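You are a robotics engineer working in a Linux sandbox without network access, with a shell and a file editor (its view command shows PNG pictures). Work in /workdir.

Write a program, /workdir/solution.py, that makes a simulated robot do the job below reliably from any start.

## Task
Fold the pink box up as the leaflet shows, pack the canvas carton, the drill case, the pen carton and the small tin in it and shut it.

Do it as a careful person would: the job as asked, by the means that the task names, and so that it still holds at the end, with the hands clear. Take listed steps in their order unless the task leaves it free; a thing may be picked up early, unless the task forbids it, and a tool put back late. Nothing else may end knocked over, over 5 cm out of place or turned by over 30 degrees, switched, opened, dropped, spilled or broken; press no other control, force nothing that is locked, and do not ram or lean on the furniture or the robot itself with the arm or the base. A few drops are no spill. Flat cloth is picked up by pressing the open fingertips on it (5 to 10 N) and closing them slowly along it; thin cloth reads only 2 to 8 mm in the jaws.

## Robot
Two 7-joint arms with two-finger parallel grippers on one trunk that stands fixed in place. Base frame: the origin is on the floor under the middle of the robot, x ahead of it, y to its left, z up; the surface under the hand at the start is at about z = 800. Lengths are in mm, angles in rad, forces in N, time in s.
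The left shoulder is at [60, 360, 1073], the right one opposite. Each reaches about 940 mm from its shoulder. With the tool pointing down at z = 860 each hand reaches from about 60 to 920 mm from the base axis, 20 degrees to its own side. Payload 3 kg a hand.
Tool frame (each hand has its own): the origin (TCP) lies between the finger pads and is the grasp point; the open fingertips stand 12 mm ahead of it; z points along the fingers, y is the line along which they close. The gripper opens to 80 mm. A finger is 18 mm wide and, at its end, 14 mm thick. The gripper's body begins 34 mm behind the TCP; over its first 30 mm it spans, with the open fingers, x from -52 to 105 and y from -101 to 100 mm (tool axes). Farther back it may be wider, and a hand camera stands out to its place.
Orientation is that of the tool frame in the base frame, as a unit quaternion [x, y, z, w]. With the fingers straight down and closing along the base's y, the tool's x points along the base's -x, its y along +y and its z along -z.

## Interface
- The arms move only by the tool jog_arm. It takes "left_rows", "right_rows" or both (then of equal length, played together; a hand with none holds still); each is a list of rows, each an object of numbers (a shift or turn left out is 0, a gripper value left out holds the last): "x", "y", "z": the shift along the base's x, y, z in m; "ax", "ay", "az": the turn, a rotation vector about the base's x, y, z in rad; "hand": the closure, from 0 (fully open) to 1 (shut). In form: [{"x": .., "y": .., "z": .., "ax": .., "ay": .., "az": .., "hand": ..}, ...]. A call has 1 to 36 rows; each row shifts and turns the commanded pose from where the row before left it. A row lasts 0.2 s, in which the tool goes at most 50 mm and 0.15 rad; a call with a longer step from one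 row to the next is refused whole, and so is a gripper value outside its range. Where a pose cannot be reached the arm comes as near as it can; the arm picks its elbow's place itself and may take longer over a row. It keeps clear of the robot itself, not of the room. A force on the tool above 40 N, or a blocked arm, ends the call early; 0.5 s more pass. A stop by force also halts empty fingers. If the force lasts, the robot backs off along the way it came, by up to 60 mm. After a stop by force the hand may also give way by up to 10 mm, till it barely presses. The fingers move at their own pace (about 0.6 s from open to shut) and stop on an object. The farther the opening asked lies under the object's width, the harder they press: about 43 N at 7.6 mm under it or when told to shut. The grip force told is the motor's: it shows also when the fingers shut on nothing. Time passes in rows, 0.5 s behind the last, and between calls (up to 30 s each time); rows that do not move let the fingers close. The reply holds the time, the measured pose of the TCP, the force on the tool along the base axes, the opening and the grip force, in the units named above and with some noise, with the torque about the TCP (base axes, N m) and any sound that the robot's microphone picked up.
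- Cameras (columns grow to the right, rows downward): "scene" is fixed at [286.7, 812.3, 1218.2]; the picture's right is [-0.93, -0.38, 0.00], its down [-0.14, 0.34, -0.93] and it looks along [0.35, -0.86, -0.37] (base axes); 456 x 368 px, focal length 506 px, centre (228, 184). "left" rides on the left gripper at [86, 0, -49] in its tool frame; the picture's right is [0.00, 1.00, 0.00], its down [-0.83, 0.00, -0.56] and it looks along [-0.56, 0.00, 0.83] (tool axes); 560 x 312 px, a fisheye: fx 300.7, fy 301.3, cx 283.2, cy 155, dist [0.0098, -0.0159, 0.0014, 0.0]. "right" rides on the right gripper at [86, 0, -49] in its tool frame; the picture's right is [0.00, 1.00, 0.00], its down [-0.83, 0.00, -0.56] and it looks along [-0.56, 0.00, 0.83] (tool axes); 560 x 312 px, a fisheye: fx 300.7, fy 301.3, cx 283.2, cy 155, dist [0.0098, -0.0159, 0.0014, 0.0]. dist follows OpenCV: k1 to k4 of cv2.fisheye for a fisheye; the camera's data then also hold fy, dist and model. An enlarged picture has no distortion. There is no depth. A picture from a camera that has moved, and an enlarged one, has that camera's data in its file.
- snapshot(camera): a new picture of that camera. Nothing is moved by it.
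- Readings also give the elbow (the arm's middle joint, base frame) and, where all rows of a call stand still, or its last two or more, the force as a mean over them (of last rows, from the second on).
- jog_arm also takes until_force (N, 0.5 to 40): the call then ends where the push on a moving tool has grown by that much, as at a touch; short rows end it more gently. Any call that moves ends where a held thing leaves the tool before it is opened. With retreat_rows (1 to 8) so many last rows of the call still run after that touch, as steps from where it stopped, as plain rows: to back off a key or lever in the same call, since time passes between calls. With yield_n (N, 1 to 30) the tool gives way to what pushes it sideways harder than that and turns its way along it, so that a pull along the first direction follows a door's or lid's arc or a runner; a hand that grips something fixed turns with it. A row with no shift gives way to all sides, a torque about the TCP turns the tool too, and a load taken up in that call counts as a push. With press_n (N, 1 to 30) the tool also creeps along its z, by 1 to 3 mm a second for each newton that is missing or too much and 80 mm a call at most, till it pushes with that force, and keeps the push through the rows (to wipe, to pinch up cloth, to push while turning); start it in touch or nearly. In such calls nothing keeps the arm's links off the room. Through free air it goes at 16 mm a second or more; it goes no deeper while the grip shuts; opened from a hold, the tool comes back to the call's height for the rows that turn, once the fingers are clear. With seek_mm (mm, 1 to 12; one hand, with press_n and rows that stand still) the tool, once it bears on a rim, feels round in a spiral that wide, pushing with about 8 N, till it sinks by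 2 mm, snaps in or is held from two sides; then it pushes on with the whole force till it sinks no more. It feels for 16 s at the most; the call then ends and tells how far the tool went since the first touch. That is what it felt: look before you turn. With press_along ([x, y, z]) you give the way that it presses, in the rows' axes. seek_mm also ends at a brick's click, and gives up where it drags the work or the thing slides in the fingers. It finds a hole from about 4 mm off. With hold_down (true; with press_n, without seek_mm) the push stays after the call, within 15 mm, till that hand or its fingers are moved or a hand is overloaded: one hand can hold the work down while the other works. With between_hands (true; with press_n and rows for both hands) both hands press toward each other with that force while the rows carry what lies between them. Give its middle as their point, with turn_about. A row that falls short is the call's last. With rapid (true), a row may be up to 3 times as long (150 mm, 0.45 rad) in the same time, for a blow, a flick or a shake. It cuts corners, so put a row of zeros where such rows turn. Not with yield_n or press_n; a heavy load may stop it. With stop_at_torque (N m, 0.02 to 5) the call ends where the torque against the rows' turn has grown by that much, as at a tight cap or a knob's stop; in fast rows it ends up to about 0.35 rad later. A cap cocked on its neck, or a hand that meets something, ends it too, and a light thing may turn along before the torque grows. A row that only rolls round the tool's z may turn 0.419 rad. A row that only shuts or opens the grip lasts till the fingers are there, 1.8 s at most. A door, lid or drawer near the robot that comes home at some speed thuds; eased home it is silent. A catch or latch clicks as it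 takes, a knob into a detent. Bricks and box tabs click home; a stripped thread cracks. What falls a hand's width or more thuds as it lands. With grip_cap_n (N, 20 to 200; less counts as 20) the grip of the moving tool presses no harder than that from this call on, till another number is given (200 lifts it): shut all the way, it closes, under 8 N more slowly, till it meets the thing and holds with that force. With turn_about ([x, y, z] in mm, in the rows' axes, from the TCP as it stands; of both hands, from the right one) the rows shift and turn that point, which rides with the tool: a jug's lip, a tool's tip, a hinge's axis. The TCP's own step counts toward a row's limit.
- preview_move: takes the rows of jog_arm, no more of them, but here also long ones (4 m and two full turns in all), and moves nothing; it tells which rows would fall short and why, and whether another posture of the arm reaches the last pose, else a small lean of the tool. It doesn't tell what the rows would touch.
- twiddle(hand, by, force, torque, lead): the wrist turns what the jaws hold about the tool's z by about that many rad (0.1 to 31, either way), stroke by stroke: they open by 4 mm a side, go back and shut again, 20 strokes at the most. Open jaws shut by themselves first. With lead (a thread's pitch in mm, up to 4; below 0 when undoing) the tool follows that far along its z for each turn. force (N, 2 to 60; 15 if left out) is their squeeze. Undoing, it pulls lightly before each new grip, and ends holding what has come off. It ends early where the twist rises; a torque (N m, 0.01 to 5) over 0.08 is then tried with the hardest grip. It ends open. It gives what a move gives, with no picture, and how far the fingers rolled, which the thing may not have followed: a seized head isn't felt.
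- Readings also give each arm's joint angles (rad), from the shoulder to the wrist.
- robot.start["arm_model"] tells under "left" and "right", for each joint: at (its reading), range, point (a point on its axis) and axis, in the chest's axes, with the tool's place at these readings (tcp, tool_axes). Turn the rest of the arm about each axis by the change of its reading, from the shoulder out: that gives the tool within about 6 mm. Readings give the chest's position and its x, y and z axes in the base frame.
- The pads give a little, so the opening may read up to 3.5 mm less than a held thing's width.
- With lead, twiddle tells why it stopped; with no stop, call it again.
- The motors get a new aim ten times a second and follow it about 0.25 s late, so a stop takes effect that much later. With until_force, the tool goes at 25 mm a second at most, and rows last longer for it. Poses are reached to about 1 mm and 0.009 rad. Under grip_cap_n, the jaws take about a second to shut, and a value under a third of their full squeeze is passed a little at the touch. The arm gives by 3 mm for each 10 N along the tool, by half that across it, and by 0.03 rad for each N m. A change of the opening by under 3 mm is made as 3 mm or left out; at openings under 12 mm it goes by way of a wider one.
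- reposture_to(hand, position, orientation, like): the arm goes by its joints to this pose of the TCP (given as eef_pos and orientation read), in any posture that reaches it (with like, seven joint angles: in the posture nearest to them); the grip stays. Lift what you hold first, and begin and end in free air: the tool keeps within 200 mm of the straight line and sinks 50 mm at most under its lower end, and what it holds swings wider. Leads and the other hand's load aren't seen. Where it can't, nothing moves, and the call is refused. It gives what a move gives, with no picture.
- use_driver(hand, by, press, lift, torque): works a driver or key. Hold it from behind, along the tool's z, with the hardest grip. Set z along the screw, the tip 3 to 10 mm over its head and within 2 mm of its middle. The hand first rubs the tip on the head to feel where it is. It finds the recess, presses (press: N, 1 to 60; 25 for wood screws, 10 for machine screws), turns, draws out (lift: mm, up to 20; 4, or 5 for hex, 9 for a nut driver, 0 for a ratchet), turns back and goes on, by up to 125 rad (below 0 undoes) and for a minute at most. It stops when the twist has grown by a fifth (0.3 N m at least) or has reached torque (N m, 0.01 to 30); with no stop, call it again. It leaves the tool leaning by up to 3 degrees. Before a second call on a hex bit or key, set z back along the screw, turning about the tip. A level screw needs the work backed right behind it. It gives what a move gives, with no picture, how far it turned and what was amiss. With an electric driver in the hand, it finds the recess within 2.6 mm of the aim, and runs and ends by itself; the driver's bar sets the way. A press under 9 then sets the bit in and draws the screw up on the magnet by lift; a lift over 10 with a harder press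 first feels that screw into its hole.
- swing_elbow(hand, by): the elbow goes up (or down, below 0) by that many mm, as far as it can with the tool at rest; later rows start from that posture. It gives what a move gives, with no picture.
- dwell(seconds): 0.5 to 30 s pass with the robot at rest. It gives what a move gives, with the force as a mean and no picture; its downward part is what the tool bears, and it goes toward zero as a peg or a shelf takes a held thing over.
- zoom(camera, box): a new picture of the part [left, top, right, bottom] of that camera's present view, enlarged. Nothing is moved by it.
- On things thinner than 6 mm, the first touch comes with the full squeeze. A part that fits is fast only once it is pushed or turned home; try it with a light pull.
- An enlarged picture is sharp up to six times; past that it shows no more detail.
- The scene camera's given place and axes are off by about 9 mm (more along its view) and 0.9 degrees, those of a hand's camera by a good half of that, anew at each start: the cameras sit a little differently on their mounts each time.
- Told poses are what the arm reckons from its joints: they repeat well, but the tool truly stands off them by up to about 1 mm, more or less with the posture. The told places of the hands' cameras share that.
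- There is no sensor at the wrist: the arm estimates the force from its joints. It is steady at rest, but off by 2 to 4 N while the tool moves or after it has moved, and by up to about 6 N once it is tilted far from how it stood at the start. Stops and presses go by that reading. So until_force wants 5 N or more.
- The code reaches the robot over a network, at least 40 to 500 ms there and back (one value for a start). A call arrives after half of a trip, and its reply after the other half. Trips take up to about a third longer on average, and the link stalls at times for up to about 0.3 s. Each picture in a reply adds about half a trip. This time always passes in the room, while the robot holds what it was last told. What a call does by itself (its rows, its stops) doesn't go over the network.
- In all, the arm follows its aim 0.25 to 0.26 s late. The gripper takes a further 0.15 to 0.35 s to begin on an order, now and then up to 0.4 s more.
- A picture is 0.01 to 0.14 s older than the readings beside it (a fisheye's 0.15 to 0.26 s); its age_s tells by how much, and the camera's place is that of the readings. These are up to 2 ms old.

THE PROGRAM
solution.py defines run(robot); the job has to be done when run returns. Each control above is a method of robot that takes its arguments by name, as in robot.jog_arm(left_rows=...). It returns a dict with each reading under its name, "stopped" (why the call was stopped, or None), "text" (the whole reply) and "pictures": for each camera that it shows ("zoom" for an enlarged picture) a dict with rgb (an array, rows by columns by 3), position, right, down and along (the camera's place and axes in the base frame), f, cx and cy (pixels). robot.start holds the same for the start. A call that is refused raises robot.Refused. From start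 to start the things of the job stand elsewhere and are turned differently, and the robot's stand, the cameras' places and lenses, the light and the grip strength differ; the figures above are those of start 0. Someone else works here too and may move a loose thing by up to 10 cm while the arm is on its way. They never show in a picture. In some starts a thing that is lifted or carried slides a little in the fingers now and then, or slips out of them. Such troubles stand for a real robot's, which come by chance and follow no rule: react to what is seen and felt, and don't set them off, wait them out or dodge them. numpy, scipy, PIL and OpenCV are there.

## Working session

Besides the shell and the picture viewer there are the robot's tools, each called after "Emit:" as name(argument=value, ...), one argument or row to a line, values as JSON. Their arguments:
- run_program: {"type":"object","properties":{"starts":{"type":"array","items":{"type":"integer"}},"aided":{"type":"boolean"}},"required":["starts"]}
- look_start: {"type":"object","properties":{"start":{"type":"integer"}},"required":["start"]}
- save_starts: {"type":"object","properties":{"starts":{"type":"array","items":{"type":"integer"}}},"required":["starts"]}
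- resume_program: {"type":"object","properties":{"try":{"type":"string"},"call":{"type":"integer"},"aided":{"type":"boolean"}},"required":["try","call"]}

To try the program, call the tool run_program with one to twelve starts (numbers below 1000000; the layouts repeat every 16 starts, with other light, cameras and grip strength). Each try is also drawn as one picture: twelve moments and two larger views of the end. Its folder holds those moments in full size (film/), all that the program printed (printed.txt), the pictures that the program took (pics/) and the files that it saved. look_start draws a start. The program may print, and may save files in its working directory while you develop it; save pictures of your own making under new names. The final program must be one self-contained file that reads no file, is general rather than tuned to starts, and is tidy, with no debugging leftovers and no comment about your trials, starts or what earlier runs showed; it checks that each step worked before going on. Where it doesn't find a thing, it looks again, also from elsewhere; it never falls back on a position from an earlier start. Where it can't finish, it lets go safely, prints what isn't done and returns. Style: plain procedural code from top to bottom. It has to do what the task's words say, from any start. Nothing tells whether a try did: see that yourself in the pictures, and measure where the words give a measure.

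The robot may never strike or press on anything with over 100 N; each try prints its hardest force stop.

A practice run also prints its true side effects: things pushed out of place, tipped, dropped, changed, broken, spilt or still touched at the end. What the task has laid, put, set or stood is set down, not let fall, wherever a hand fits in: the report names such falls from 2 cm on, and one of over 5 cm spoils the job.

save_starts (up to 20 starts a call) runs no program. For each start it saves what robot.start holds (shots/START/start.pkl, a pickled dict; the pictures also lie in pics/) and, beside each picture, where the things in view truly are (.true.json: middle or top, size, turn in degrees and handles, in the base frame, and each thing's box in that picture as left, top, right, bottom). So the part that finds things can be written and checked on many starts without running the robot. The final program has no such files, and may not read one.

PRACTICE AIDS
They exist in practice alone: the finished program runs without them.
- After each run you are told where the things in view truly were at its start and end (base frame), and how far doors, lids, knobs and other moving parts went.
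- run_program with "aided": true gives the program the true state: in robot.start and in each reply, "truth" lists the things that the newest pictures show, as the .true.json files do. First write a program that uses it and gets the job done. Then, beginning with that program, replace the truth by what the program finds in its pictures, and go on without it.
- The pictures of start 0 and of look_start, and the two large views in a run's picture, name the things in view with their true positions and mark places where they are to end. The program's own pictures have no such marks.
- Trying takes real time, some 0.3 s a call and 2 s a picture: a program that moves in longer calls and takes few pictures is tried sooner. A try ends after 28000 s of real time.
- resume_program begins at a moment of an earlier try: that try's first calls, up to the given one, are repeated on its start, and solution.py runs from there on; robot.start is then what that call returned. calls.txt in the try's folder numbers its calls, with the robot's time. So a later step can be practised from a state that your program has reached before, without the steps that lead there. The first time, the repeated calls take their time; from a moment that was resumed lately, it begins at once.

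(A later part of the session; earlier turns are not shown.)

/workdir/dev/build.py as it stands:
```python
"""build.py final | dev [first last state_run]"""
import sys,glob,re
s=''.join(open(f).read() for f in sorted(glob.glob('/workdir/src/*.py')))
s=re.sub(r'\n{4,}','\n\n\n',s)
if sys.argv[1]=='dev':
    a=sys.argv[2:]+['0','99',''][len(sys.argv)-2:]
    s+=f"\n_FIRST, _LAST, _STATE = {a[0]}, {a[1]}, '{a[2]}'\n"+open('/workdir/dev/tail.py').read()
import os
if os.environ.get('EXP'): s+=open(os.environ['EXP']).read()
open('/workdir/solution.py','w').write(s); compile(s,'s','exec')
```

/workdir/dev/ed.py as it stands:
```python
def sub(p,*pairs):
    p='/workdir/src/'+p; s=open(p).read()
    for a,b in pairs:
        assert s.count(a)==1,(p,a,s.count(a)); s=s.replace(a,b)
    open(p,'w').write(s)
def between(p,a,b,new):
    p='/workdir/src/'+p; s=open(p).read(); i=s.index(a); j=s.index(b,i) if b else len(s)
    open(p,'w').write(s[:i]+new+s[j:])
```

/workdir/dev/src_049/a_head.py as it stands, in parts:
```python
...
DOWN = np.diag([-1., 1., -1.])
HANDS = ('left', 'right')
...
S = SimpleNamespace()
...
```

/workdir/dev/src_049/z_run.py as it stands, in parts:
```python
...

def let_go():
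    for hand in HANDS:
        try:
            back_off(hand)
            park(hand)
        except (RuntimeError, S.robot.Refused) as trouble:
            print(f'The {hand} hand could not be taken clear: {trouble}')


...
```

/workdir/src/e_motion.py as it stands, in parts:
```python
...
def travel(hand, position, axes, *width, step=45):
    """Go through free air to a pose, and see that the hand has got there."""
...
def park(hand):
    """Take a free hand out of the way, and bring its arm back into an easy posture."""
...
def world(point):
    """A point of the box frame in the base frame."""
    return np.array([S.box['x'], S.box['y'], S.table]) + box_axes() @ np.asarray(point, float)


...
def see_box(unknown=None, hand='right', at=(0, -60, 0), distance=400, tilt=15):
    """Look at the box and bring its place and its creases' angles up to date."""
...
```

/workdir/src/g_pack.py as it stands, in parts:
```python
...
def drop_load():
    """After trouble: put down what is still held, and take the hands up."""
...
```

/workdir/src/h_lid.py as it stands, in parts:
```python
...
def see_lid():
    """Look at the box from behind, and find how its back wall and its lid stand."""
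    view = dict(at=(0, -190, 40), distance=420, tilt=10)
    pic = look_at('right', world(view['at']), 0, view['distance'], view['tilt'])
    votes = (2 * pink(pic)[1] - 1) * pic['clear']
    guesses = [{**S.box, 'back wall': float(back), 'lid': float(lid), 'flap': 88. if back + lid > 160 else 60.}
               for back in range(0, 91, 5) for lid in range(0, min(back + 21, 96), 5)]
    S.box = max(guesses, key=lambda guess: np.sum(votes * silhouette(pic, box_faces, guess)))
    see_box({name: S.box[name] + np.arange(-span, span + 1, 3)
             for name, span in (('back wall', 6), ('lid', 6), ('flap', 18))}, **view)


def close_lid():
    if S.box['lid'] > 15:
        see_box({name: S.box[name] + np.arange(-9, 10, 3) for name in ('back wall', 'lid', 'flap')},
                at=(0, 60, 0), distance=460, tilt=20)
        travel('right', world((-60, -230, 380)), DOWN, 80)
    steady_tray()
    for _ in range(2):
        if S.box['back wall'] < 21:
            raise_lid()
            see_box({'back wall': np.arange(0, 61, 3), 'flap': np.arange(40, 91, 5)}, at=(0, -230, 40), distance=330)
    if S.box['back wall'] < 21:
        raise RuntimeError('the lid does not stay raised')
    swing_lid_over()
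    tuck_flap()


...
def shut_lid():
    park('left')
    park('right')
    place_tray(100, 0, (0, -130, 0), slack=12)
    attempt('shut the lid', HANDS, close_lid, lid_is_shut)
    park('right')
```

```bash
cd /workdir && python - <<'E'
import sys; sys.path.insert(0,'dev')
from ed import *
sub('h_lid.py',("""    if S.box['lid'] > 15:
        see_box({name: S.box[name] + np.arange(-9, 10, 3) for name in ('back wall', 'lid', 'flap')},
                at=(0, 60, 0), distance=460, tilt=20)
        travel('right', world((-60, -230, 380)), DOWN, 80)
""",""),
("""    see_box({name: S.box[name] + np.arange(-span, span + 1, 3)
             for name, span in (('back wall', 6), ('lid', 6), ('flap', 18))}, **view)
""","""    see_box({name: S.box[name] + np.arange(-9, 10, 3) for name in ('back wall', 'lid', 'flap')}, **view)
"""),
("""close_lid, lid_is_shut)
    park('right')
""","""close_lid, lid_is_shut)
    park('right')

"""))
sub('z_run.py',("""def let_go():
    for hand in HANDS:
        try:
""","""def let_go():
    for hand in HANDS:
        try:
            drop_load()
"""))
E
python dev/build.py dev; cp -r src dev/src_054
```

```text
(no output)
```

Emit:
run_program(
  starts=[0,2,3,6,7,8],
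  aided=true,
)

```text
start 0: the program ran to its end; ended at 720 s after 397 calls; force stops 0; side effects: none; picture: runs/055_start0/film.png
truly, at the start (base frame, mm): pink box middle [691.0, -271.0, 801.0], turned -152.0 degrees; canvas carton middle [647.0, 173.0, 810.0], turned -176.0 degrees; pink box inside top [692.0, -273.0, 803.0], turned -152.0 degrees; drill case middle [587.0, -2.0, 810.0], turned 80.0 degrees; pen carton middle [594.0, 303.0, 809.0], turned 90.0 degrees; small tin middle [677.0, 40.0, 809.0], turned 26.0 degrees; pink box right side middle [587.0, -328.0, 801.0], turned to 0.0 degrees (shut 90.0, open 0.0); pink box right front ear middle [534.0, -229.0, 801.0], turned to -0.0 degrees (shut 90.0, open 0.0); pink box right back ear middle [641.0, -426.0, 801.0], turned to 0.0 degrees (shut 90.0, open 0.0); pink box front wall middle [637.0, -172.0, 801.0], turned to -0.0 degrees (shut 90.0, open 0.0); pink box wall top middle [623.0, -145.0, 801.0], turned to -0.0 degrees (shut 90.0, open 0.0); pink box inner wall middle [609.0, -120.0, 801.0], turned to -0.0 degrees (shut 90.0, open 0.0); leaflet middle [843.0, 136.0, 933.0], turned -92.0 degrees; pink box back wall middle [745.0, -371.0, 801.0], turned to -0.0 degrees (shut 90.0, open 0.0); pink box right lid wing middle [704.0, -520.0, 801.0], turned to 0.0 degrees (shut 90.0, open 0.0); pink box left side middle [795.0, -215.0, 801.0], turned to 0.0 degrees (shut 90.0, open 0.0)
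truly, at the end (base frame, mm): canvas carton middle [632.0, -276.0, 813.0], turned -91.0 degrees; pen carton middle [575.0, -270.0, 812.0], turned -91.0 degrees; pink box back wall middle [638.0, -357.0, 828.0], turned to 87.6 degrees (shut 90.0, open 0.0); pink box right lid wing middle [554.0, -270.0, 835.0], turned to 91.7 degrees (shut 90.0, open 0.0); pink box right side middle [549.0, -267.0, 828.0], turned to 89.7 degrees (shut 90.0, open 0.0); pink box lid middle [640.0, -276.0, 855.0], turned to 91.8 degrees (shut 90.0, open 0.0); pink box wall top middle [643.0, -186.0, 855.0], turned to 83.9 degrees (shut 90.0, open 0.0); pink box lid flap middle [642.0, -194.0, 834.0], turned to 87.9 degrees (shut 90.0, open 0.0); pink box left side middle [732.0, -272.0, 828.0], turned to 89.2 degrees (shut 90.0, open 0.0)
truly, parts that move: pink box right side turns from 90 (shut) to 0 (open) degrees: 0 at the start, 0 to 129.4 on the way, 89.7 at the end; pink box right front ear turns from 90 (shut) to 0 (open) degrees: -0 at the start, -0 to 171.9 on the way, 89.6 at the end; pink box right back ear turns from 90 (shut) to 0 (open) degrees: 0 at the start, 0 to 172 on the way, 89.5 at the end; pink box front wall turns from 90 (shut) to 0 (open) degrees: -0 at the start, -0.4 to 90.5 on the way, 89.5 at the end; pink box wall top turns from 90 (shut) to 0 (open) degrees: -0 at the start, -0.4 to 99 on the way, 83.9 at the end; pink box inner wall turns from 90 (shut) to 0 (open) degrees: -0 at the start, -0.3 to 111.8 on the way, 95.3 at the end; pink box back wall turns from 90 (shut) to 0 (open) degrees: -0 at the start, -1.3 to 90.5 on the way, 87.6 at the end; pink box right lid wing turns from 90 (shut) to 0 (open) degrees: 0 at the start, 0 to 172 on the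 way, 91.7 at the end
drill case [51.1 23.4  0.5] True
small tin [ 58.8 -51.7   0. ] True
pen carton [-65.2  -2.3   0.6] True
canvas carton [-8.6 -6.3  0.4] True
The box is folded, packed and shut.

start 2: the program ran to its end; ended at 739 s after 403 calls; force stops 0; side effects: none; picture: runs/055_start2/film.png
truly, at the start (base frame, mm): pink box middle [642.0, -243.0, 801.0], turned 160.0 degrees; canvas carton middle [583.0, 284.0, 810.0], turned 29.0 degrees; pink box inside top [642.0, -244.0, 803.0], turned 160.0 degrees; drill case middle [590.0, 70.0, 810.0], turned -97.0 degrees; pen carton middle [523.0, 51.0, 809.0], turned -84.0 degrees; small tin middle [567.0, 177.0, 809.0], turned -8.0 degrees; pink box right side middle [531.0, -202.0, 801.0], turned to 0.0 degrees (shut 90.0, open 0.0); pink box front wall middle [681.0, -137.0, 801.0], turned to -0.0 degrees (shut 90.0, open 0.0); pink box back wall middle [603.0, -349.0, 801.0], turned to -0.0 degrees (shut 90.0, open 0.0); pink box right front ear middle [571.0, -96.0, 801.0], turned to -0.0 degrees (shut 90.0, open 0.0); pink box right back ear middle [492.0, -307.0, 801.0], turned to 0.0 degrees (shut 90.0, open 0.0); pink box wall top middle [692.0, -109.0, 801.0], turned to -0.0 degrees (shut 90.0, open 0.0); leaflet middle [775.0, 206.0, 933.0], turned -88.0 degrees; pink box left side middle [753.0, -284.0, 801.0], turned to 0.0 degrees (shut 90.0, open 0.0); pink box inner wall middle [702.0, -81.0, 801.0], turned to -0.0 degrees (shut 90.0, open 0.0); pink box left front ear middle [792.0, -178.0, 801.0], turned to -0.0 degrees (shut 90.0, open 0.0)
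truly, at the end (base frame, mm): pink box middle [587.0, -268.0, 801.0], turned 179.0 degrees; canvas carton middle [578.0, -273.0, 813.0], turned 89.0 degrees; pink box inside top [587.0, -269.0, 803.0], turned 179.0 degrees; drill case middle [641.0, -243.0, 813.0], turned -90.0 degrees; pen carton middle [521.0, -270.0, 812.0], turned -90.0 degrees; small tin middle [643.0, -320.0, 812.0], turned 45.0 degrees; pink box right lid wing middle [498.0, -491.0, 822.0], turned to 91.6 degrees (shut 90.0, open 0.0); pink box lid flap middle [584.0, -580.0, 821.0], turned to 62.5 degrees (shut 90.0, open 0.0); pink box right back ear middle [524.0, -351.0, 828.0], turned to 89.4 degrees (shut 90.0, open 0.0); pink box lid middle [585.0, -489.0, 802.0], turned to -0.0 degrees (shut 90.0, open 0.0); pink box back wall middle [586.0, -381.0, 802.0], turned to 0.0 degrees (shut 90.0, open 0.0); pink box left lid wing middle [671.0, -493.0, 822.0], turned to 91.7 degrees (shut 90.0, open 0.0); pink box right side middle [495.0, -267.0, 828.0], turned to 89.8 degrees (shut 90.0, open 0.0); pink box left back ear middle [648.0, -352.0, 828.0], turned to 88.7 degrees (shut 90.0, open 0.0); pink box left side middle [678.0, -268.0, 828.0], turned to 89.1 degrees (shut 90.0, open 0.0); pink box wall top middle [587.0, -184.0, 855.0], turned to 88.9 degrees (shut 90.0, open 0.0)
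truly, parts that move: pink box right side turns from 90 (shut) to 0 (open) degrees: 0 at the start, 0 to 129.3 on the way, 89.8 at the end; pink box front wall turns from 90 (shut) to 0 (open) degrees: -0 at the start, -0.4 to 90.5 on the way, 89.5 at the end; pink box back wall turns from 90 (shut) to 0 (open) degrees: -0 at the start, -1.1 to 1.3 on the way, 0 at the end; pink box right front ear turns from 90 (shut) to 0 (open) degrees: -0 at the start, -0 to 172 on the way, 89.6 at the end; pink box right back ear turns from 90 (shut) to 0 (open) degrees: 0 at the start, 0 to 172 on the way, 89.4 at the end; pink box wall top turns from 90 (shut) to 0 (open) degrees: -0 at the start, -0.2 to 97.8 on the way, 88.9 at the end; pink box left side turns from 90 (shut) to 0 (open) degrees: 0 at the start, 0 to 128.7 on the way, 89.1 at the end; pink box inner wall turns from 90 (shut) to 0 (open) degrees: -0 at the start, -0.1 to 111.2 on the way, 90.3 at the end
small tin [ 57.1 -51.9   0. ] True
pen carton [-65.9  -3.3   0.1] True
drill case [54.2 24.7 -0. ] True
Stopped: the canvas carton is not to be seen.  Not done: pack the four things; shut the lid.

start 3: the program ran to its end; ended at 728 s after 404 calls; force stops 0; side effects: none; picture: runs/055_start3/film.png
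truly, at the start (base frame, mm): pink box middle [617.0, -297.0, 801.0], turned -155.0 degrees; canvas carton middle [631.0, 244.0, 810.0], turned 95.0 degrees; pink box inside top [618.0, -298.0, 803.0], turned -155.0 degrees; drill case middle [614.0, -17.0, 810.0], turned 87.0 degrees; pen carton middle [512.0, 146.0, 809.0], turned -74.0 degrees; small tin middle [594.0, 124.0, 809.0], turned -153.0 degrees; leaflet middle [779.0, 135.0, 933.0], turned -91.0 degrees; pink box front wall middle [570.0, -194.0, 801.0], turned to -0.0 degrees (shut 90.0, open 0.0); pink box wall top middle [558.0, -167.0, 801.0], turned to -0.0 degrees (shut 90.0, open 0.0); pink box left side middle [725.0, -248.0, 801.0], turned to 0.0 degrees (shut 90.0, open 0.0); pink box right side middle [510.0, -346.0, 801.0], turned to 0.0 degrees (shut 90.0, open 0.0); pink box left front ear middle [678.0, -145.0, 801.0], turned to -0.0 degrees (shut 90.0, open 0.0); pink box inner wall middle [546.0, -140.0, 801.0], turned to -0.0 degrees (shut 90.0, open 0.0); pink box back wall middle [665.0, -400.0, 801.0], turned to -0.0 degrees (shut 90.0, open 0.0); pink box right front ear middle [463.0, -243.0, 801.0], turned to -0.0 degrees (shut 90.0, open 0.0); pink box left back ear middle [772.0, -350.0, 801.0], turned to 0.0 degrees (shut 90.0, open 0.0)
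truly, at the end (base frame, mm): pink box middle [584.0, -267.0, 801.0], turned 179.0 degrees; canvas carton middle [576.0, -274.0, 813.0], turned 90.0 degrees; pink box inside top [584.0, -269.0, 803.0], turned 179.0 degrees; drill case middle [639.0, -245.0, 813.0], turned 89.0 degrees; pen carton middle [519.0, -270.0, 812.0], turned -91.0 degrees; small tin middle [641.0, -319.0, 812.0], turned -97.0 degrees; pink box right back ear middle [521.0, -350.0, 828.0], turned to 89.5 degrees (shut 90.0, open 0.0); pink box back wall middle [583.0, -355.0, 828.0], turned to 87.7 degrees (shut 90.0, open 0.0); pink box right lid wing middle [498.0, -270.0, 833.0], turned to 91.6 degrees (shut 90.0, open 0.0); pink box lid middle [584.0, -275.0, 854.0], turned to 92.6 degrees (shut 90.0, open 0.0); pink box right side middle [493.0, -267.0, 828.0], turned to 89.9 degrees (shut 90.0, open 0.0); pink box left back ear middle [646.0, -352.0, 828.0], turned to 89.5 degrees (shut 90.0, open 0.0); pink box left lid wing middle [670.0, -272.0, 833.0], turned to 91.8 degrees (shut 90.0, open 0.0); pink box left side middle [676.0, -268.0, 828.0], turned to 89.3 degrees (shut 90.0, open 0.0); pink box wall top middle [585.0, -184.0, 855.0], turned to 89.3 degrees (shut 90.0, open 0.0); pink box right front ear middle [523.0, -183.0, 828.0], turned to 89.6 degrees (shut 90.0, open 0.0)
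truly, parts that move: pink box front wall turns from 90 (shut) to 0 (open) degrees: -0 at the start, -0.3 to 90.5 on the way, 89.5 at the end; pink box wall top turns from 90 (shut) to 0 (open) degrees: -0 at the start, -0.5 to 98.9 on the way, 89.3 at the end; pink box left side turns from 90 (shut) to 0 (open) degrees: 0 at the start, 0 to 129.1 on the way, 89.3 at the end; pink box right side turns from 90 (shut) to 0 (open) degrees: 0 at the start, 0 to 128.4 on the way, 89.9 at the end; pink box left front ear turns from 90 (shut) to 0 (open) degrees: -0 at the start, -0 to 171.4 on the way, 89.6 at the end; pink box inner wall turns from 90 (shut) to 0 (open) degrees: -0 at the start, -0.4 to 109.8 on the way, 89.9 at the end; pink box back wall turns from 90 (shut) to 0 (open) degrees: -0 at the start, -1.9 to 90.5 on the way, 87.7 at the end; pink box right front ear turns from 90 (shut) to 0 (open) degrees: -0 at the start, -0 to 172 on the way, 89.6 at the end
small tin [ 56.8 -51.2   0. ] True
pen carton [-64.7  -3.1  -0.5] True
pack the drill case: stopped in row 4 (right hand): the held thing left the tool; the commanded pose is now the measured one
drill case [54.9 22.6 -0.3] True
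canvas carton [-8.7 -6.5  0.6] True
The box is folded, packed and shut.

start 6: the program ran to its end; ended at 748 s after 421 calls; force stops 1, the hardest at 40 N; side effects: none; picture: runs/055_start6/film.png
truly, at the start (base frame, mm): pink box middle [691.0, -343.0, 801.0], turned -169.0 degrees; canvas carton middle [623.0, 249.0, 810.0], turned 102.0 degrees; pink box inside top [691.0, -345.0, 803.0], turned -169.0 degrees; drill case middle [591.0, -86.0, 810.0], turned -158.0 degrees; pen carton middle [511.0, 146.0, 809.0], turned -94.0 degrees; small tin middle [607.0, 16.0, 809.0], turned -122.0 degrees; pink box right side middle [575.0, -365.0, 801.0], turned to 0.0 degrees (shut 90.0, open 0.0); pink box right front ear middle [554.0, -255.0, 801.0], turned to -0.0 degrees (shut 90.0, open 0.0); leaflet middle [794.0, 147.0, 933.0], turned -90.0 degrees; pink box right back ear middle [596.0, -476.0, 801.0], turned to 0.0 degrees (shut 90.0, open 0.0); pink box front wall middle [670.0, -232.0, 801.0], turned to -0.0 degrees (shut 90.0, open 0.0); pink box wall top middle [664.0, -203.0, 801.0], turned to -0.0 degrees (shut 90.0, open 0.0); pink box inner wall middle [658.0, -174.0, 801.0], turned to -0.0 degrees (shut 90.0, open 0.0); pink box back wall middle [712.0, -455.0, 801.0], turned to -0.0 degrees (shut 90.0, open 0.0); pink box right lid wing middle [627.0, -584.0, 801.0], turned to 0.0 degrees (shut 90.0, open 0.0); pink box left side middle [807.0, -321.0, 801.0], turned to 0.0 degrees (shut 90.0, open 0.0)
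truly, at the end (base frame, mm): canvas carton middle [573.0, -295.0, 813.0], turned -90.0 degrees; pink box right back ear middle [520.0, -372.0, 828.0], turned to 89.5 degrees (shut 90.0, open 0.0); pink box back wall middle [583.0, -377.0, 828.0], turned to 87.6 degrees (shut 90.0, open 0.0); pink box right lid wing middle [497.0, -292.0, 835.0], turned to 91.1 degrees (shut 90.0, open 0.0); pink box lid middle [583.0, -296.0, 855.0], turned to 92.0 degrees (shut 90.0, open 0.0); pink box right side middle [492.0, -288.0, 828.0], turned to 89.7 degrees (shut 90.0, open 0.0); pink box left back ear middle [645.0, -373.0, 828.0], turned to 89.4 degrees (shut 90.0, open 0.0); pink box left lid wing middle [670.0, -293.0, 835.0], turned to 91.2 degrees (shut 90.0, open 0.0); pink box wall top middle [584.0, -205.0, 855.0], turned to 89.1 degrees (shut 90.0, open 0.0); pink box left side middle [675.0, -289.0, 828.0], turned to 89.2 degrees (shut 90.0, open 0.0); pink box lid flap middle [584.0, -214.0, 834.0], turned to 87.7 degrees (shut 90.0, open 0.0); pink box inner wall middle [584.0, -209.0, 829.0], turned to 90.2 degrees (shut 90.0, open 0.0); pink box front wall middle [584.0, -202.0, 828.0], turned to 89.5 degrees (shut 90.0, open 0.0)
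truly, parts that move: pink box right side turns from 90 (shut) to 0 (open) degrees: 0 at the start, 0 to 128.7 on the way, 89.7 at the end; pink box right front ear turns from 90 (shut) to 0 (open) degrees: -0 at the start, -0 to 172 on the way, 89.6 at the end; pink box right back ear turns from 90 (shut) to 0 (open) degrees: 0 at the start, 0 to 172 on the way, 89.5 at the end; pink box front wall turns from 90 (shut) to 0 (open) degrees: -0 at the start, -0.3 to 90.5 on the way, 89.5 at the end; pink box wall top turns from 90 (shut) to 0 (open) degrees: -0 at the start, -0.3 to 99 on the way, 89.1 at the end; pink box inner wall turns from 90 (shut) to 0 (open) degrees: -0 at the start, -0.2 to 110.7 on the way, 90.2 at the end; pink box back wall turns from 90 (shut) to 0 (open) degrees: -0 at the start, -1.4 to 90.5 on the way, 87.6 at the end; pink box right lid wing turns from 90 (shut) to 0 (open) degrees: 0 at the start, 0 to 172 on the way, 91.1 at the end
drag the blank: stopped in row 3 (right hand): the force on the tool passed its limit at 40 N (the readings are from after the stop); the commanded pose is now the measured one
drill case [51.3 26.2  1. ] True
small tin [ 58.8 -49.7   0. ] True
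pen carton [-67.3  -3.    0.1] True
canvas carton [-10.4  -5.6   0.5] True
The box is folded, packed and shut.

start 7: the program ran to its end; ended at 771 s after 401 calls; force stops 1, the hardest at 40 N; side effects: none; picture: runs/055_start7/film.png
truly, at the start (base frame, mm): pink box middle [677.0, -290.0, 801.0], turned -165.0 degrees; canvas carton middle [631.0, 155.0, 810.0], turned 85.0 degrees; pink box inside top [678.0, -292.0, 803.0], turned -165.0 degrees; drill case middle [538.0, 24.0, 810.0], turned 75.0 degrees; pen carton middle [552.0, 236.0, 809.0], turned 96.0 degrees; small tin middle [651.0, 6.0, 809.0], turned 42.0 degrees; leaflet middle [800.0, 185.0, 933.0], turned -90.0 degrees; pink box right side middle [563.0, -321.0, 801.0], turned to 0.0 degrees (shut 90.0, open 0.0); pink box right front ear middle [534.0, -212.0, 801.0], turned to -0.0 degrees (shut 90.0, open 0.0); pink box front wall middle [648.0, -181.0, 801.0], turned to -0.0 degrees (shut 90.0, open 0.0); pink box wall top middle [641.0, -152.0, 801.0], turned to -0.0 degrees (shut 90.0, open 0.0); pink box right back ear middle [592.0, -429.0, 801.0], turned to 0.0 degrees (shut 90.0, open 0.0); pink box inner wall middle [633.0, -123.0, 801.0], turned to -0.0 degrees (shut 90.0, open 0.0); pink box back wall middle [706.0, -400.0, 801.0], turned to -0.0 degrees (shut 90.0, open 0.0); pink box left side middle [792.0, -260.0, 801.0], turned to 0.0 degrees (shut 90.0, open 0.0); pink box left front ear middle [762.0, -151.0, 801.0], turned to -0.0 degrees (shut 90.0, open 0.0)
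truly, at the end (base frame, mm): pink box middle [584.0, -269.0, 801.0], turned 180.0 degrees; canvas carton middle [574.0, -276.0, 813.0], turned 90.0 degrees; pink box inside top [584.0, -270.0, 803.0], turned 180.0 degrees; drill case middle [637.0, -245.0, 813.0], turned 90.0 degrees; pen carton middle [517.0, -272.0, 812.0], turned 90.0 degrees; small tin middle [642.0, -320.0, 812.0], turned 135.0 degrees; pink box right back ear middle [521.0, -352.0, 828.0], turned to 89.5 degrees (shut 90.0, open 0.0); pink box back wall middle [583.0, -356.0, 828.0], turned to 87.8 degrees (shut 90.0, open 0.0); pink box right lid wing middle [497.0, -272.0, 834.0], turned to 90.9 degrees (shut 90.0, open 0.0); pink box lid middle [584.0, -276.0, 855.0], turned to 92.0 degrees (shut 90.0, open 0.0); pink box right side middle [492.0, -268.0, 828.0], turned to 90.0 degrees (shut 90.0, open 0.0); pink box left back ear middle [646.0, -352.0, 828.0], turned to 89.5 degrees (shut 90.0, open 0.0); pink box left lid wing middle [670.0, -272.0, 834.0], turned to 91.7 degrees (shut 90.0, open 0.0); pink box left side middle [675.0, -269.0, 828.0], turned to 89.2 degrees (shut 90.0, open 0.0); pink box wall top middle [584.0, -185.0, 855.0], turned to 88.3 degrees (shut 90.0, open 0.0); pink box right front ear middle [522.0, -185.0, 828.0], turned to 89.6 degrees (shut 90.0, open 0.0)
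truly, parts that move: pink box right side turns from 90 (shut) to 0 (open) degrees: 0 at the start, 0 to 129.1 on the way, 90 at the end; pink box right front ear turns from 90 (shut) to 0 (open) degrees: -0 at the start, -0 to 171.9 on the way, 89.6 at the end; pink box front wall turns from 90 (shut) to 0 (open) degrees: -0 at the start, -0.3 to 90.5 on the way, 89.5 at the end; pink box wall top turns from 90 (shut) to 0 (open) degrees: -0 at the start, -0.7 to 98.9 on the way, 88.3 at the end; pink box right back ear turns from 90 (shut) to 0 (open) degrees: 0 at the start, 0 to 172 on the way, 89.5 at the end; pink box inner wall turns from 90 (shut) to 0 (open) degrees: -0 at the start, -0.5 to 110.5 on the way, 90.9 at the end; pink box back wall turns from 90 (shut) to 0 (open) degrees: -0 at the start, -1.2 to 90.5 on the way, 87.8 at the end; pink box left side turns from 90 (shut) to 0 (open) degrees: 0 at the start, 0 to 129 on the way, 89.2 at the end
set the left wing upright: stopped in row 15 (right hand): the force on the tool passed its limit at 40 N (the readings are from after the stop); the commanded pose is now the measured one
small tin [ 58.5 -50.5   0. ] True
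drill case [53.5 23.9  0.2] True
pen carton [-66.1  -3.6   0.1] True
canvas carton [-9.2 -7.  -0.1] True
The box is folded, packed and shut.

start 8: the program ran to its end; ended at 326 s after 199 calls; force stops 0; side effects: none; picture: runs/055_start8/film.png
truly, at the start (base frame, mm): pink box middle [688.0, -333.0, 801.0], turned 147.0 degrees; canvas carton middle [631.0, 258.0, 810.0], turned 152.0 degrees; pink box inside top [687.0, -334.0, 803.0], turned 147.0 degrees; drill case middle [645.0, -43.0, 810.0], turned 134.0 degrees; pen carton middle [576.0, 110.0, 809.0], turned -86.0 degrees; small tin middle [651.0, 65.0, 809.0], turned -171.0 degrees; pink box right side middle [589.0, -268.0, 801.0], turned to 0.0 degrees (shut 90.0, open 0.0); pink box right back ear middle [527.0, -362.0, 801.0], turned to 0.0 degrees (shut 90.0, open 0.0); pink box right front ear middle [651.0, -174.0, 801.0], turned to -0.0 degrees (shut 90.0, open 0.0); leaflet middle [831.0, 106.0, 933.0], turned -85.0 degrees; pink box back wall middle [626.0, -428.0, 801.0], turned to -0.0 degrees (shut 90.0, open 0.0); pink box front wall middle [750.0, -238.0, 801.0], turned to -0.0 degrees (shut 90.0, open 0.0); pink box right lid wing middle [475.0, -462.0, 801.0], turned to 0.0 degrees (shut 90.0, open 0.0); pink box wall top middle [766.0, -213.0, 801.0], turned to -0.0 degrees (shut 90.0, open 0.0); pink box inner wall middle [782.0, -188.0, 801.0], turned to -0.0 degrees (shut 90.0, open 0.0); pink box lid middle [567.0, -518.0, 801.0], turned to -0.0 degrees (shut 90.0, open 0.0)
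truly, at the end (base frame, mm): pink box middle [569.0, -268.0, 801.0], turned -120.0 degrees; canvas carton middle [631.0, 258.0, 810.0], turned 152.0 degrees; pink box inside top [571.0, -269.0, 803.0], turned -120.0 degrees; drill case middle [645.0, -43.0, 810.0], turned 134.0 degrees; pen carton middle [576.0, 110.0, 809.0], turned -86.0 degrees; small tin middle [651.0, 65.0, 809.0], turned -171.0 degrees; pink box right side middle [517.0, -357.0, 826.0], turned to 65.2 degrees (shut 90.0, open 0.0); pink box right back ear middle [603.0, -376.0, 838.0], turned to 88.9 degrees (shut 90.0, open 0.0); pink box right front ear middle [458.0, -292.0, 838.0], turned to 88.7 degrees (shut 90.0, open 0.0); pink box inner wall middle [478.0, -215.0, 872.0], turned to 13.0 degrees (shut 90.0, open 0.0); pink box wall top middle [466.0, -209.0, 846.0], turned to 54.2 degrees (shut 90.0, open 0.0); pink box right lid wing middle [709.0, -475.0, 802.0], turned to 0.5 degrees (shut 90.0, open 0.0); pink box front wall middle [480.0, -216.0, 822.0], turned to 51.3 degrees (shut 90.0, open 0.0); pink box back wall middle [667.0, -326.0, 802.0], turned to -0.0 degrees (shut 90.0, open 0.0); pink box left back ear middle [681.0, -245.0, 838.0], turned to 87.6 degrees (shut 90.0, open 0.0); pink box left front ear middle [533.0, -159.0, 838.0], turned to 84.8 degrees (shut 90.0, open 0.0)
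truly, parts that move: pink box right side turns from 90 (shut) to 0 (open) degrees: 0 at the start, 0 to 129.3 on the way, 65.2 at the end; pink box right back ear turns from 90 (shut) to 0 (open) degrees: 0 at the start, 0 to 172 on the way, 88.9 at the end; pink box right front ear turns from 90 (shut) to 0 (open) degrees: -0 at the start, -0 to 171.9 on the way, 88.7 at the end; pink box back wall turns from 90 (shut) to 0 (open) degrees: -0 at the start, -2 to 0.4 on the way, -0 at the end; pink box front wall turns from 90 (shut) to 0 (open) degrees: -0 at the start, -0.3 to 90.5 on the way, 51.3 at the end; pink box right lid wing turns from 90 (shut) to 0 (open) degrees: 0 at the start, 0 to 0.5 on the way, 0.5 at the end; pink box wall top turns from 90 (shut) to 0 (open) degrees: -0 at the start, -0.3 to 97.5 on the way, 54.2 at the end; pink box inner wall turns from 90 (shut) to 0 (open) degrees: -0 at the start, -0.2 to 30.8 on the way, 13 at the end
roll the front wall: the arm falls short
Stopped: could not roll the front wall.  Not done: roll the front wall; fold the lid's wings; fold the lid's flap; set the wings upright; pack the four things; shut the lid.
```

```bash
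cd /workdir; dev/sm.sh 055
```

```text
--- /workdir/runs/055_start0 0:0 1:16 2:53 3:63 4:87 5:124 6:179 7:212 8:233 9:259 10:360 end:397 
S table 800.6 edge 531 leaflet [754.7 -72. ] lane -270 [-1.1 -2.3  7.6  0.   0.6 -0. ]
@ 179 r box 569.5,-269.1,59.5 cov 1.00 err 1.5,-0.1,0.5 FW=90(90) wt=90(84) iw=90(95) lw=90(89) rw=95(90)
@ 181 r box 569.3,-269.0,59.5 cov 0.96 err 1.3,-0.0,0.5 wt=90(84) iw=90(95)
@ 190 r box 727.9,-269.9,-89.4 cov 0.93 err 0.9,0.1,-0.4 wt=90(84)
@ 201 r box 728.3,-267.5,-89.2 cov 0.96 err 1.3,0.5,-0.2 wt=90(84) lwg=62(62)
@ 212 r box 728.1,-266.9,-88.9 cov 0.96 err 1.1,0.1,0.1 wt=90(84) rwg=62(62)
@ 214 r box 728.2,-266.7,-88.9 cov 0.97 err 1.2,0.3,0.1 wt=90(84)
@ 222 r box 628.9,-271.9,-24.9 cov 1.00 err 0.9,0.1,0.1 wt=90(84)
@ 233 r box 627.0,-270.6,-24.8 cov 0.94 err 1.0,0.4,0.2 wt=90(84) flap=63(62)
@ 235 r box 627.5,-271.4,-24.8 cov 0.91 err 1.5,-0.4,0.2 wt=90(84)
@ 243 r box 633.7,-271.4,-0.3 cov 0.91 err 1.7,-0.4,-0.3 wt=90(84)
@ 251 r box 632.0,-268.6,-3.1 cov 0.91 err 1.0,0.4,-0.1 wt=90(84) lwg=92(92)
@ 259 r box 637.9,-267.4,-1.1 cov 0.95 err 1.9,-0.4,-0.1 wt=90(84) rwg=92(92)
@ 261 r box 637.4,-267.3,-1.1 cov 0.93 err 1.4,-0.3,-0.1 wt=90(84) iw=90(95)
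@ 283 r box 640.0,-267.3,-1.5 cov 0.96 err 1.0,-0.3,0.5 wt=90(84) iw=90(95)
@ 305 r box 640.3,-267.2,-1.4 cov 0.96 err 1.3,-0.2,0.6 wt=90(84) iw=90(95)
@ 344 r box 640.3,-267.3,-1.5 cov 0.96 err 1.3,-0.3,0.5 wt=90(84) iw=90(95)
@ 360 r box 640.6,-267.2,-1.5 cov 0.98 err 1.6,-0.2,0.5 wt=90(84) iw=90(95)
@ 365 r box 640.6,-267.4,-1.5 cov 0.91 err 1.6,-0.4,0.5 wt=90(84)
@ 377 r box 640.1,-271.3,-1.6 cov 0.90 err 1.1,-0.3,0.4 wt=90(84) iw=90(95) BW=26 flap=62(62)
@ 396 r box 640.5,-268.7,-1.7 cov 0.95 err 0.5,0.3,0.3 wt=90(84) BW=89(88) lid=91(92) flap=88(88)
P The box is folded, packed and shut.
--- /workdir/runs/055_start2 0:0 1:16 2:67 3:75 4:99 5:136 6:192 7:225 8:246 9:272 end:403 
S table 799.9 edge 481 leaflet [682.9  -6. ] lane -270 [ 2.8  1.9  7.2 -0.4  0.2  0.3]
@ 272 r box 586.1,-267.8,-0.5 cov 0.92 err 0.1,0.2,-0.5 rwg=100(92)
@ 274 r box 585.7,-267.4,-0.5 cov 0.93 err -0.3,0.6,-0.5 rwg=100(92)
i 305 r pen carton 514,67,96 s 0.59 err -0.9,0.1,0 z 809.0 tilt 0
i 387 r canvas carton - truth [578.0, -273.0, 813.0]
i 389 r canvas carton - truth [578.0, -273.0, 813.0]
i 391 r canvas carton - truth [578.0, -273.0, 813.0]
i 393 r canvas carton - truth [578.0, -273.0, 813.0]
i 397 r canvas carton 580,-290,89 s 0.67 err 1.7,-16.5,-0 z 813.0 tilt 0
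P Stopped: the canvas carton is not to be seen.  Not done: pack the four things; shut the lid.
--- /workdir/runs/055_start3 0:0 1:16 2:46 3:54 4:78 5:115 6:171 7:204 8:225 9:251 10:367 end:404 
S table 799.6 edge 479 leaflet [690.5 -76. ] lane -270 [-3.1  2.4 -4.8  0.2 -0.   0.1]
! 314 carry<put_in_tray  r [ -6.7 160.3  91.3] F [ 2.2 -0.3 -2. ] w 33.6 stopped in row 4 (right hand): the held thing left the tool; 
P pack the drill case: stopped in row 4 (right hand): the held thing left the tool; 
i 318 r drill case - truth [561.0, -61.0, 810.0]
P The box is folded, packed and shut.
--- /workdir/runs/055_start6 0:0 1:16 2:67 3:76 4:100 5:137 6:192 7:225 8:246 9:272 10:384 end:421 
S table 799.7 edge 478 leaflet [702. -64.] lane -292 [  3.9  -6.6 -11.9  -0.7   0.3  -0.5]
! 28 drag_blank<lay_blank  r [ -84.5 -113.4   15.3] F [-1.4 -3.   1.5] w 79.5 stopped in row 3 (right hand): the force on the tool passed its limit at 40 N ; the commanded pose is now the me
P drag the blank: stopped in row 3 (right hand): the force on the tool passed its limit at 40 N ; 
P The box is folded, packed and shut.
--- /workdir/runs/055_start7 0:0 1:16 2:53 3:61 4:85 5:122 6:178 7:211 8:232 9:266 10:365 end:401 
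S table 800.3 edge 480 leaflet [707.8 -26. ] lane -270 [-7.4  6.1 -0.5 -0.5 -0.2 -0.3]
@ 122 r box 486.9,-271.4,90.1 cov 0.98 err 0.9,-0.4,0.1 rw=51(51) rbe=98(90)
@ 129 r box 486.5,-270.8,90.0 cov 0.94 err 0.5,0.2,0.0 rbe=98(90)
@ 137 r box 517.3,-267.1,60.0 cov 0.80 err 0.3,-0.1,0.0 rw=51(66) rbe=97(90)
@ 178 r box 517.5,-266.4,60.2 cov 1.00 err -0.5,-0.4,0.2 FW=90(90) lw=90(89) rw=95(90) rbe=97(90)
! 246 flatten_wing<set_wings  r [  51.3 -237.1   25.3] F [-0.4  3.1  4.4] w 27.0 stopped in row 15 (right hand): the force on the tool passed its limit at 40 N ; the commanded pose is now the m
P set the left wing upright: stopped in row 15 (right hand): the force on the tool passed its limit at 40 N ; 
@ 266 r box 576.8,-261.8,-6.1 cov 0.95 err -0.2,0.2,-0.1 rwg=100(91)
@ 268 r box 576.7,-262.1,-6.2 cov 0.88 err -0.3,-0.1,-0.2 rwg=100(91)
@ 276 r box 581.5,-269.4,0.1 cov 0.94 err 0.5,-0.4,0.1 rwg=100(91)
i 278 r drill case 538,23,76 s 0.57 err 0.2,-0.6,1 z 810.0 tilt 0
i 300 r drill case 538,23,76 s 0.59 err 0.4,-0.8,1 z 810.0 tilt 0
i 365 r canvas carton 574,-276,90 s 0.56 err -0.1,-0.1,-0 z 813.0 tilt 0
@ 369 r box 582.7,-269.1,0.0 cov 0.93 err -0.3,-0.1,0.0 rwg=100(91)
@ 400 r box 582.6,-268.9,-0.1 cov 0.89 err -1.4,0.1,-0.1 BW=89(88) lid=91(92) flap=88 rwg=100(91)
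P The box is folded, packed and shut.
--- /workdir/runs/055_start8 0:0 1:16 2:81 3:90 4:114 5:151 end:199 
S table 799.3 edge 529 leaflet [ 745.3 -112. ] lane -270 [-0.2  7.5  1.3 -0.   0.3  0.1]
@ 165 r box 566.1,-270.7,59.8 cov 0.79 err -0.9,-1.7,-0.2 rw=51(65)
! 182 roll_front<fold_front  l [69.7 38.7 51.4] F [1.2 3.1 8.4] w 56.8 left hand OOR: row 1 (row 1: the arm would meet the other arm; short by 3.0 mm and 0.087 rad)
P roll the front wall: the arm falls short
! 184 back_off<fold_front  l [69.6 38.6 52.7] F [ 2.1 -0.4  4. ] w 57.0 left hand OOR: row 1 (row 1: the arm would meet the other arm; short by 16.0 mm and 0.0 rad)
! 185 park<front_is_locked  l [69.6 38.8 52.8] F [ 1.9 -0.5  4.1] w 57.0 left hand OOR: row 1 (row 1: the arm would meet the other arm; short by 37.0 mm and 0.0 rad)
@ 192 r box 568.1,-268.5,59.4 cov 0.91 err -0.9,-0.5,-0.6 FW=53(51) wt=90(54) iw=90(13) lw=68(65) lfe=90(85) rw=65(65)
P Stopped: could not roll the front wall.  Not done: roll the front wall; fold the lid's wings; fold the lid's flap; set the wings upright; pack the four things; shut the lid.
```

```bash
cd /workdir; sed -n '/^== 5 /,/^== 6 /p' runs/055_start0/log.txt | sed -E 's/ J \[[^]]*\]//g' | grep -E 'press_tabs' | cut -c1-150; echo; sed -n '/^== 5 /,/^== 6 /p' runs/055_start3/log.txt | sed -E 's/ J \[[^]]*\]//g' | grep -E 'press_tabs' | cut -c1-150; echo; for s in 0 2 3 6 7 8; do sed -n '/^== 5 /,/^== 6 /p' runs/055_start$s/log.txt | grep -E 'roll_front' | grep ' r \[' | tail -1 | cut -c1-160; done;  sed -n '/^== 5 /,/^== 6 /p' runs/055_start8/log.txt | grep roll_front | tail -9 | cut -c1-160
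```

```text
# 159 press_tabs_home<roll_front  l [48.9 79.2 32.6] F [-5.3  8.5  8.3] w 11.2
# 160 press_tabs_home<roll_front  l [48.9 79.2 32.5] F [-5.5  8.8  7.7] w 10.9
# 161 press_tabs_home<roll_front  l [47.5 82.5 32.2] F [ 1.2 -1.8  6. ] w 9.2
# 162 press_tabs_home<roll_front  l [47.3 82.9 31.9] F [ 2.7 -5.1  7. ] w 9.5
# 163 press_tabs_home<roll_front  l [47.7 82.7 31.4] F [-3.4  1.2  4.3] w 9.4
# 164 press_tabs_home<roll_front  l [47.6 83.2 31.6] F [ 0.2 -1.5  0. ] w 13.3
# 165 press_tabs_home<roll_front  l [48.5 84.6 28.7] F [ 0.5 -4.2 -0.1] w 13.6
# 166 press_tabs_home<roll_front  l [48.5 85.  24.2] F [ 1.1 -1.1  0.5] w 13.4
! 167 press_tabs_home<roll_front  l [47.9 84.8 22.4] F [-1.4  0.7  4.9] w 13.4 heard: click, click
# 168 press_tabs_home<roll_front  l [48.1 84.1 22.3] F [-1.9  2.3  9.7] w 13.3
# 169 press_tabs_home<roll_front  l [48.  83.8 22.1] F [-2.6  3.3 14.9] w 13.3
# 170 press_tabs_home<roll_front  l [48.5 83.6 22.1] F [-2.  -2.3 -1.5] w 40.4
# 171 press_tabs_home<roll_front  l [48.3 85.6 67.9] F [-2.7 -0.5  1.3] w 40.4
# 172 press_tabs_home<roll_front  l [138.2  85.5 128. ] F [-0.4 -1.8  0.3] w 40.4

# 151 press_tabs_home<roll_front  l [50.  78.4 31.1] F [-2.7  4.6  0.6] w 13.8
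# 152 press_tabs_home<roll_front  l [50.2 78.7 31. ] F [-2.2  8.   5.4] w 11.0
# 153 press_tabs_home<roll_front  l [48.9 81.6 30.2] F [ 3.4 -0.8  3.7] w 9.2
# 154 press_tabs_home<roll_front  l [48.5 82.4 30.1] F [ 5.7 -3.2  2.8] w 9.9
# 155 press_tabs_home<roll_front  l [49.  82.  29.6] F [1.  1.1 1.1] w 9.4
# 156 press_tabs_home<roll_front  l [49.5 81.5 28. ] F [ 1.1  0.1 -2. ] w 13.3
# 157 press_tabs_home<roll_front  l [49.2 83.7 27.7] F [ 3.2 -1.4 -1. ] w 13.8
! 158 press_tabs_home<roll_front  l [49.1 83.6 23.4] F [ 2.9 -2.6  0. ] w 13.8 heard: click, click
# 159 press_tabs_home<roll_front  l [49.1 83.  23.3] F [ 2.2 -0.4  6.2] w 13.6
# 160 press_tabs_home<roll_front  l [49.2 82.5 22.9] F [ 0.7  1.2 13.4] w 13.3
# 161 press_tabs_home<roll_front  l [49.2 81.9 22.2] F [ 1.1  4.  16.9] w 13.3
# 162 press_tabs_home<roll_front  l [49.3 81.8 21.9] F [ 2.4  2.2 16.7] w 40.5
# 163 press_tabs_home<roll_front  l [48.8 84.1 67.6] F [ 1.6 -0.9 -2.3] w 40.5
# 164 press_tabs_home<roll_front  l [138.7  84.2 127.8] F [-0.2 -0.7 -2.1] w 40.5

# 143 roll_front<fold_front  r [-92.  -55.8  41.2] F [-5.4 -1.2 14.4] w 2.8 J [-0.42 0.32 0.36 2.36 -0.25 0.49 -2.46]
# 156 roll_front<fold_front  r [-91.3 -55.   41.2] F [-7.7  1.5 21.6] w 2.9 J [2.27 -0.29 -2.37 2.52 -0.46 0.46 -2.31]
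# 135 roll_front<fold_front  r [-91.8 -55.7  42.2] F [-4.9 -1.2 19.9] w 2.8 J [2.17 -0.32 -2.28 2.51 -0.55 0.48 -2.25]
# 156 roll_front<fold_front  r [-89.7 -55.   39.8] F [-4.3 -1.2 15.7] w 3.0 J [2.11 -0.34 -2.27 2.50 -0.60 0.49 -2.26]
# 142 roll_front<fold_front  r [-90.5 -55.7  41.9] F [-6.6  1.6 21.7] w 2.7 J [2.30 -0.28 -2.40 2.51 -0.44 0.46 -2.33]
# 170 roll_front<fold_front  r [-91.4 -55.8  43. ] F [-5.  -0.7 25.7] w 2.8 J [-2.28 -0.46 2.30 2.33 0.64 0.58 -3.09]
# 174 roll_front<fold_front  l [101.4  86.2  74.4] F [-2.6  0.8  2. ] w 79.9 J [0.59 0.68 0.11 1.67 0.80 0.85 -0.68]
# 175 roll_front<fold_front  l [77.2 77.6 75.8] F [0.5 7.1 4.4] w 73.9 J [0.59 0.72 0.14 1.62 0.84 0.86 -0.67]
# 176 roll_front<fold_front  l [76.8 56.1 73.2] F [-2.1  9.4  3.1] w 74.2 J [0.61 0.84 0.11 1.39 0.72 1.05 -0.56]
# 177 roll_front<fold_front  l [76.3 34.3 67.8] F [-0.7  8.2  5.5] w 69.7 J [0.65 0.98 0.06 1.12 0.59 1.22 -0.43]
# 178 roll_front<fold_front  l [75.4 35.6 62.9] F [1.5 4.5 8.2] w 66.0 J [0.67 0.96 0.04 1.15 0.57 1.18 -0.42]
# 179 roll_front<fold_front  l [74.4 36.  58.3] F [3.  5.6 8.1] w 63.1 J [0.71 0.95 0.01 1.18 0.52 1.14 -0.39]
# 180 roll_front<fold_front  l [72.4 36.  55.9] F [-0.4  6.9 11.4] w 59.5 J [0.58 0.94 0.26 1.22 0.13 1.04 -0.19]
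# 181 roll_front<fold_front  l [69.7 38.7 51.4] F [1.9 2.3 7.2] w 56.8 J [0.38 1.11 0.70 1.11 -0.51 1.20 0.14]
! 182 roll_front<fold_front  l [69.7 38.7 51.4] F [1.2 3.1 8.4] w 56.8 J [0.38 1.11 0.70 1.11 -0.51 1.20 0.14] left hand out of reach, approached as far as the 
```

```bash
cd /workdir && python dev/ov.py 055_start2 387 397
```

```text
(no output)
```

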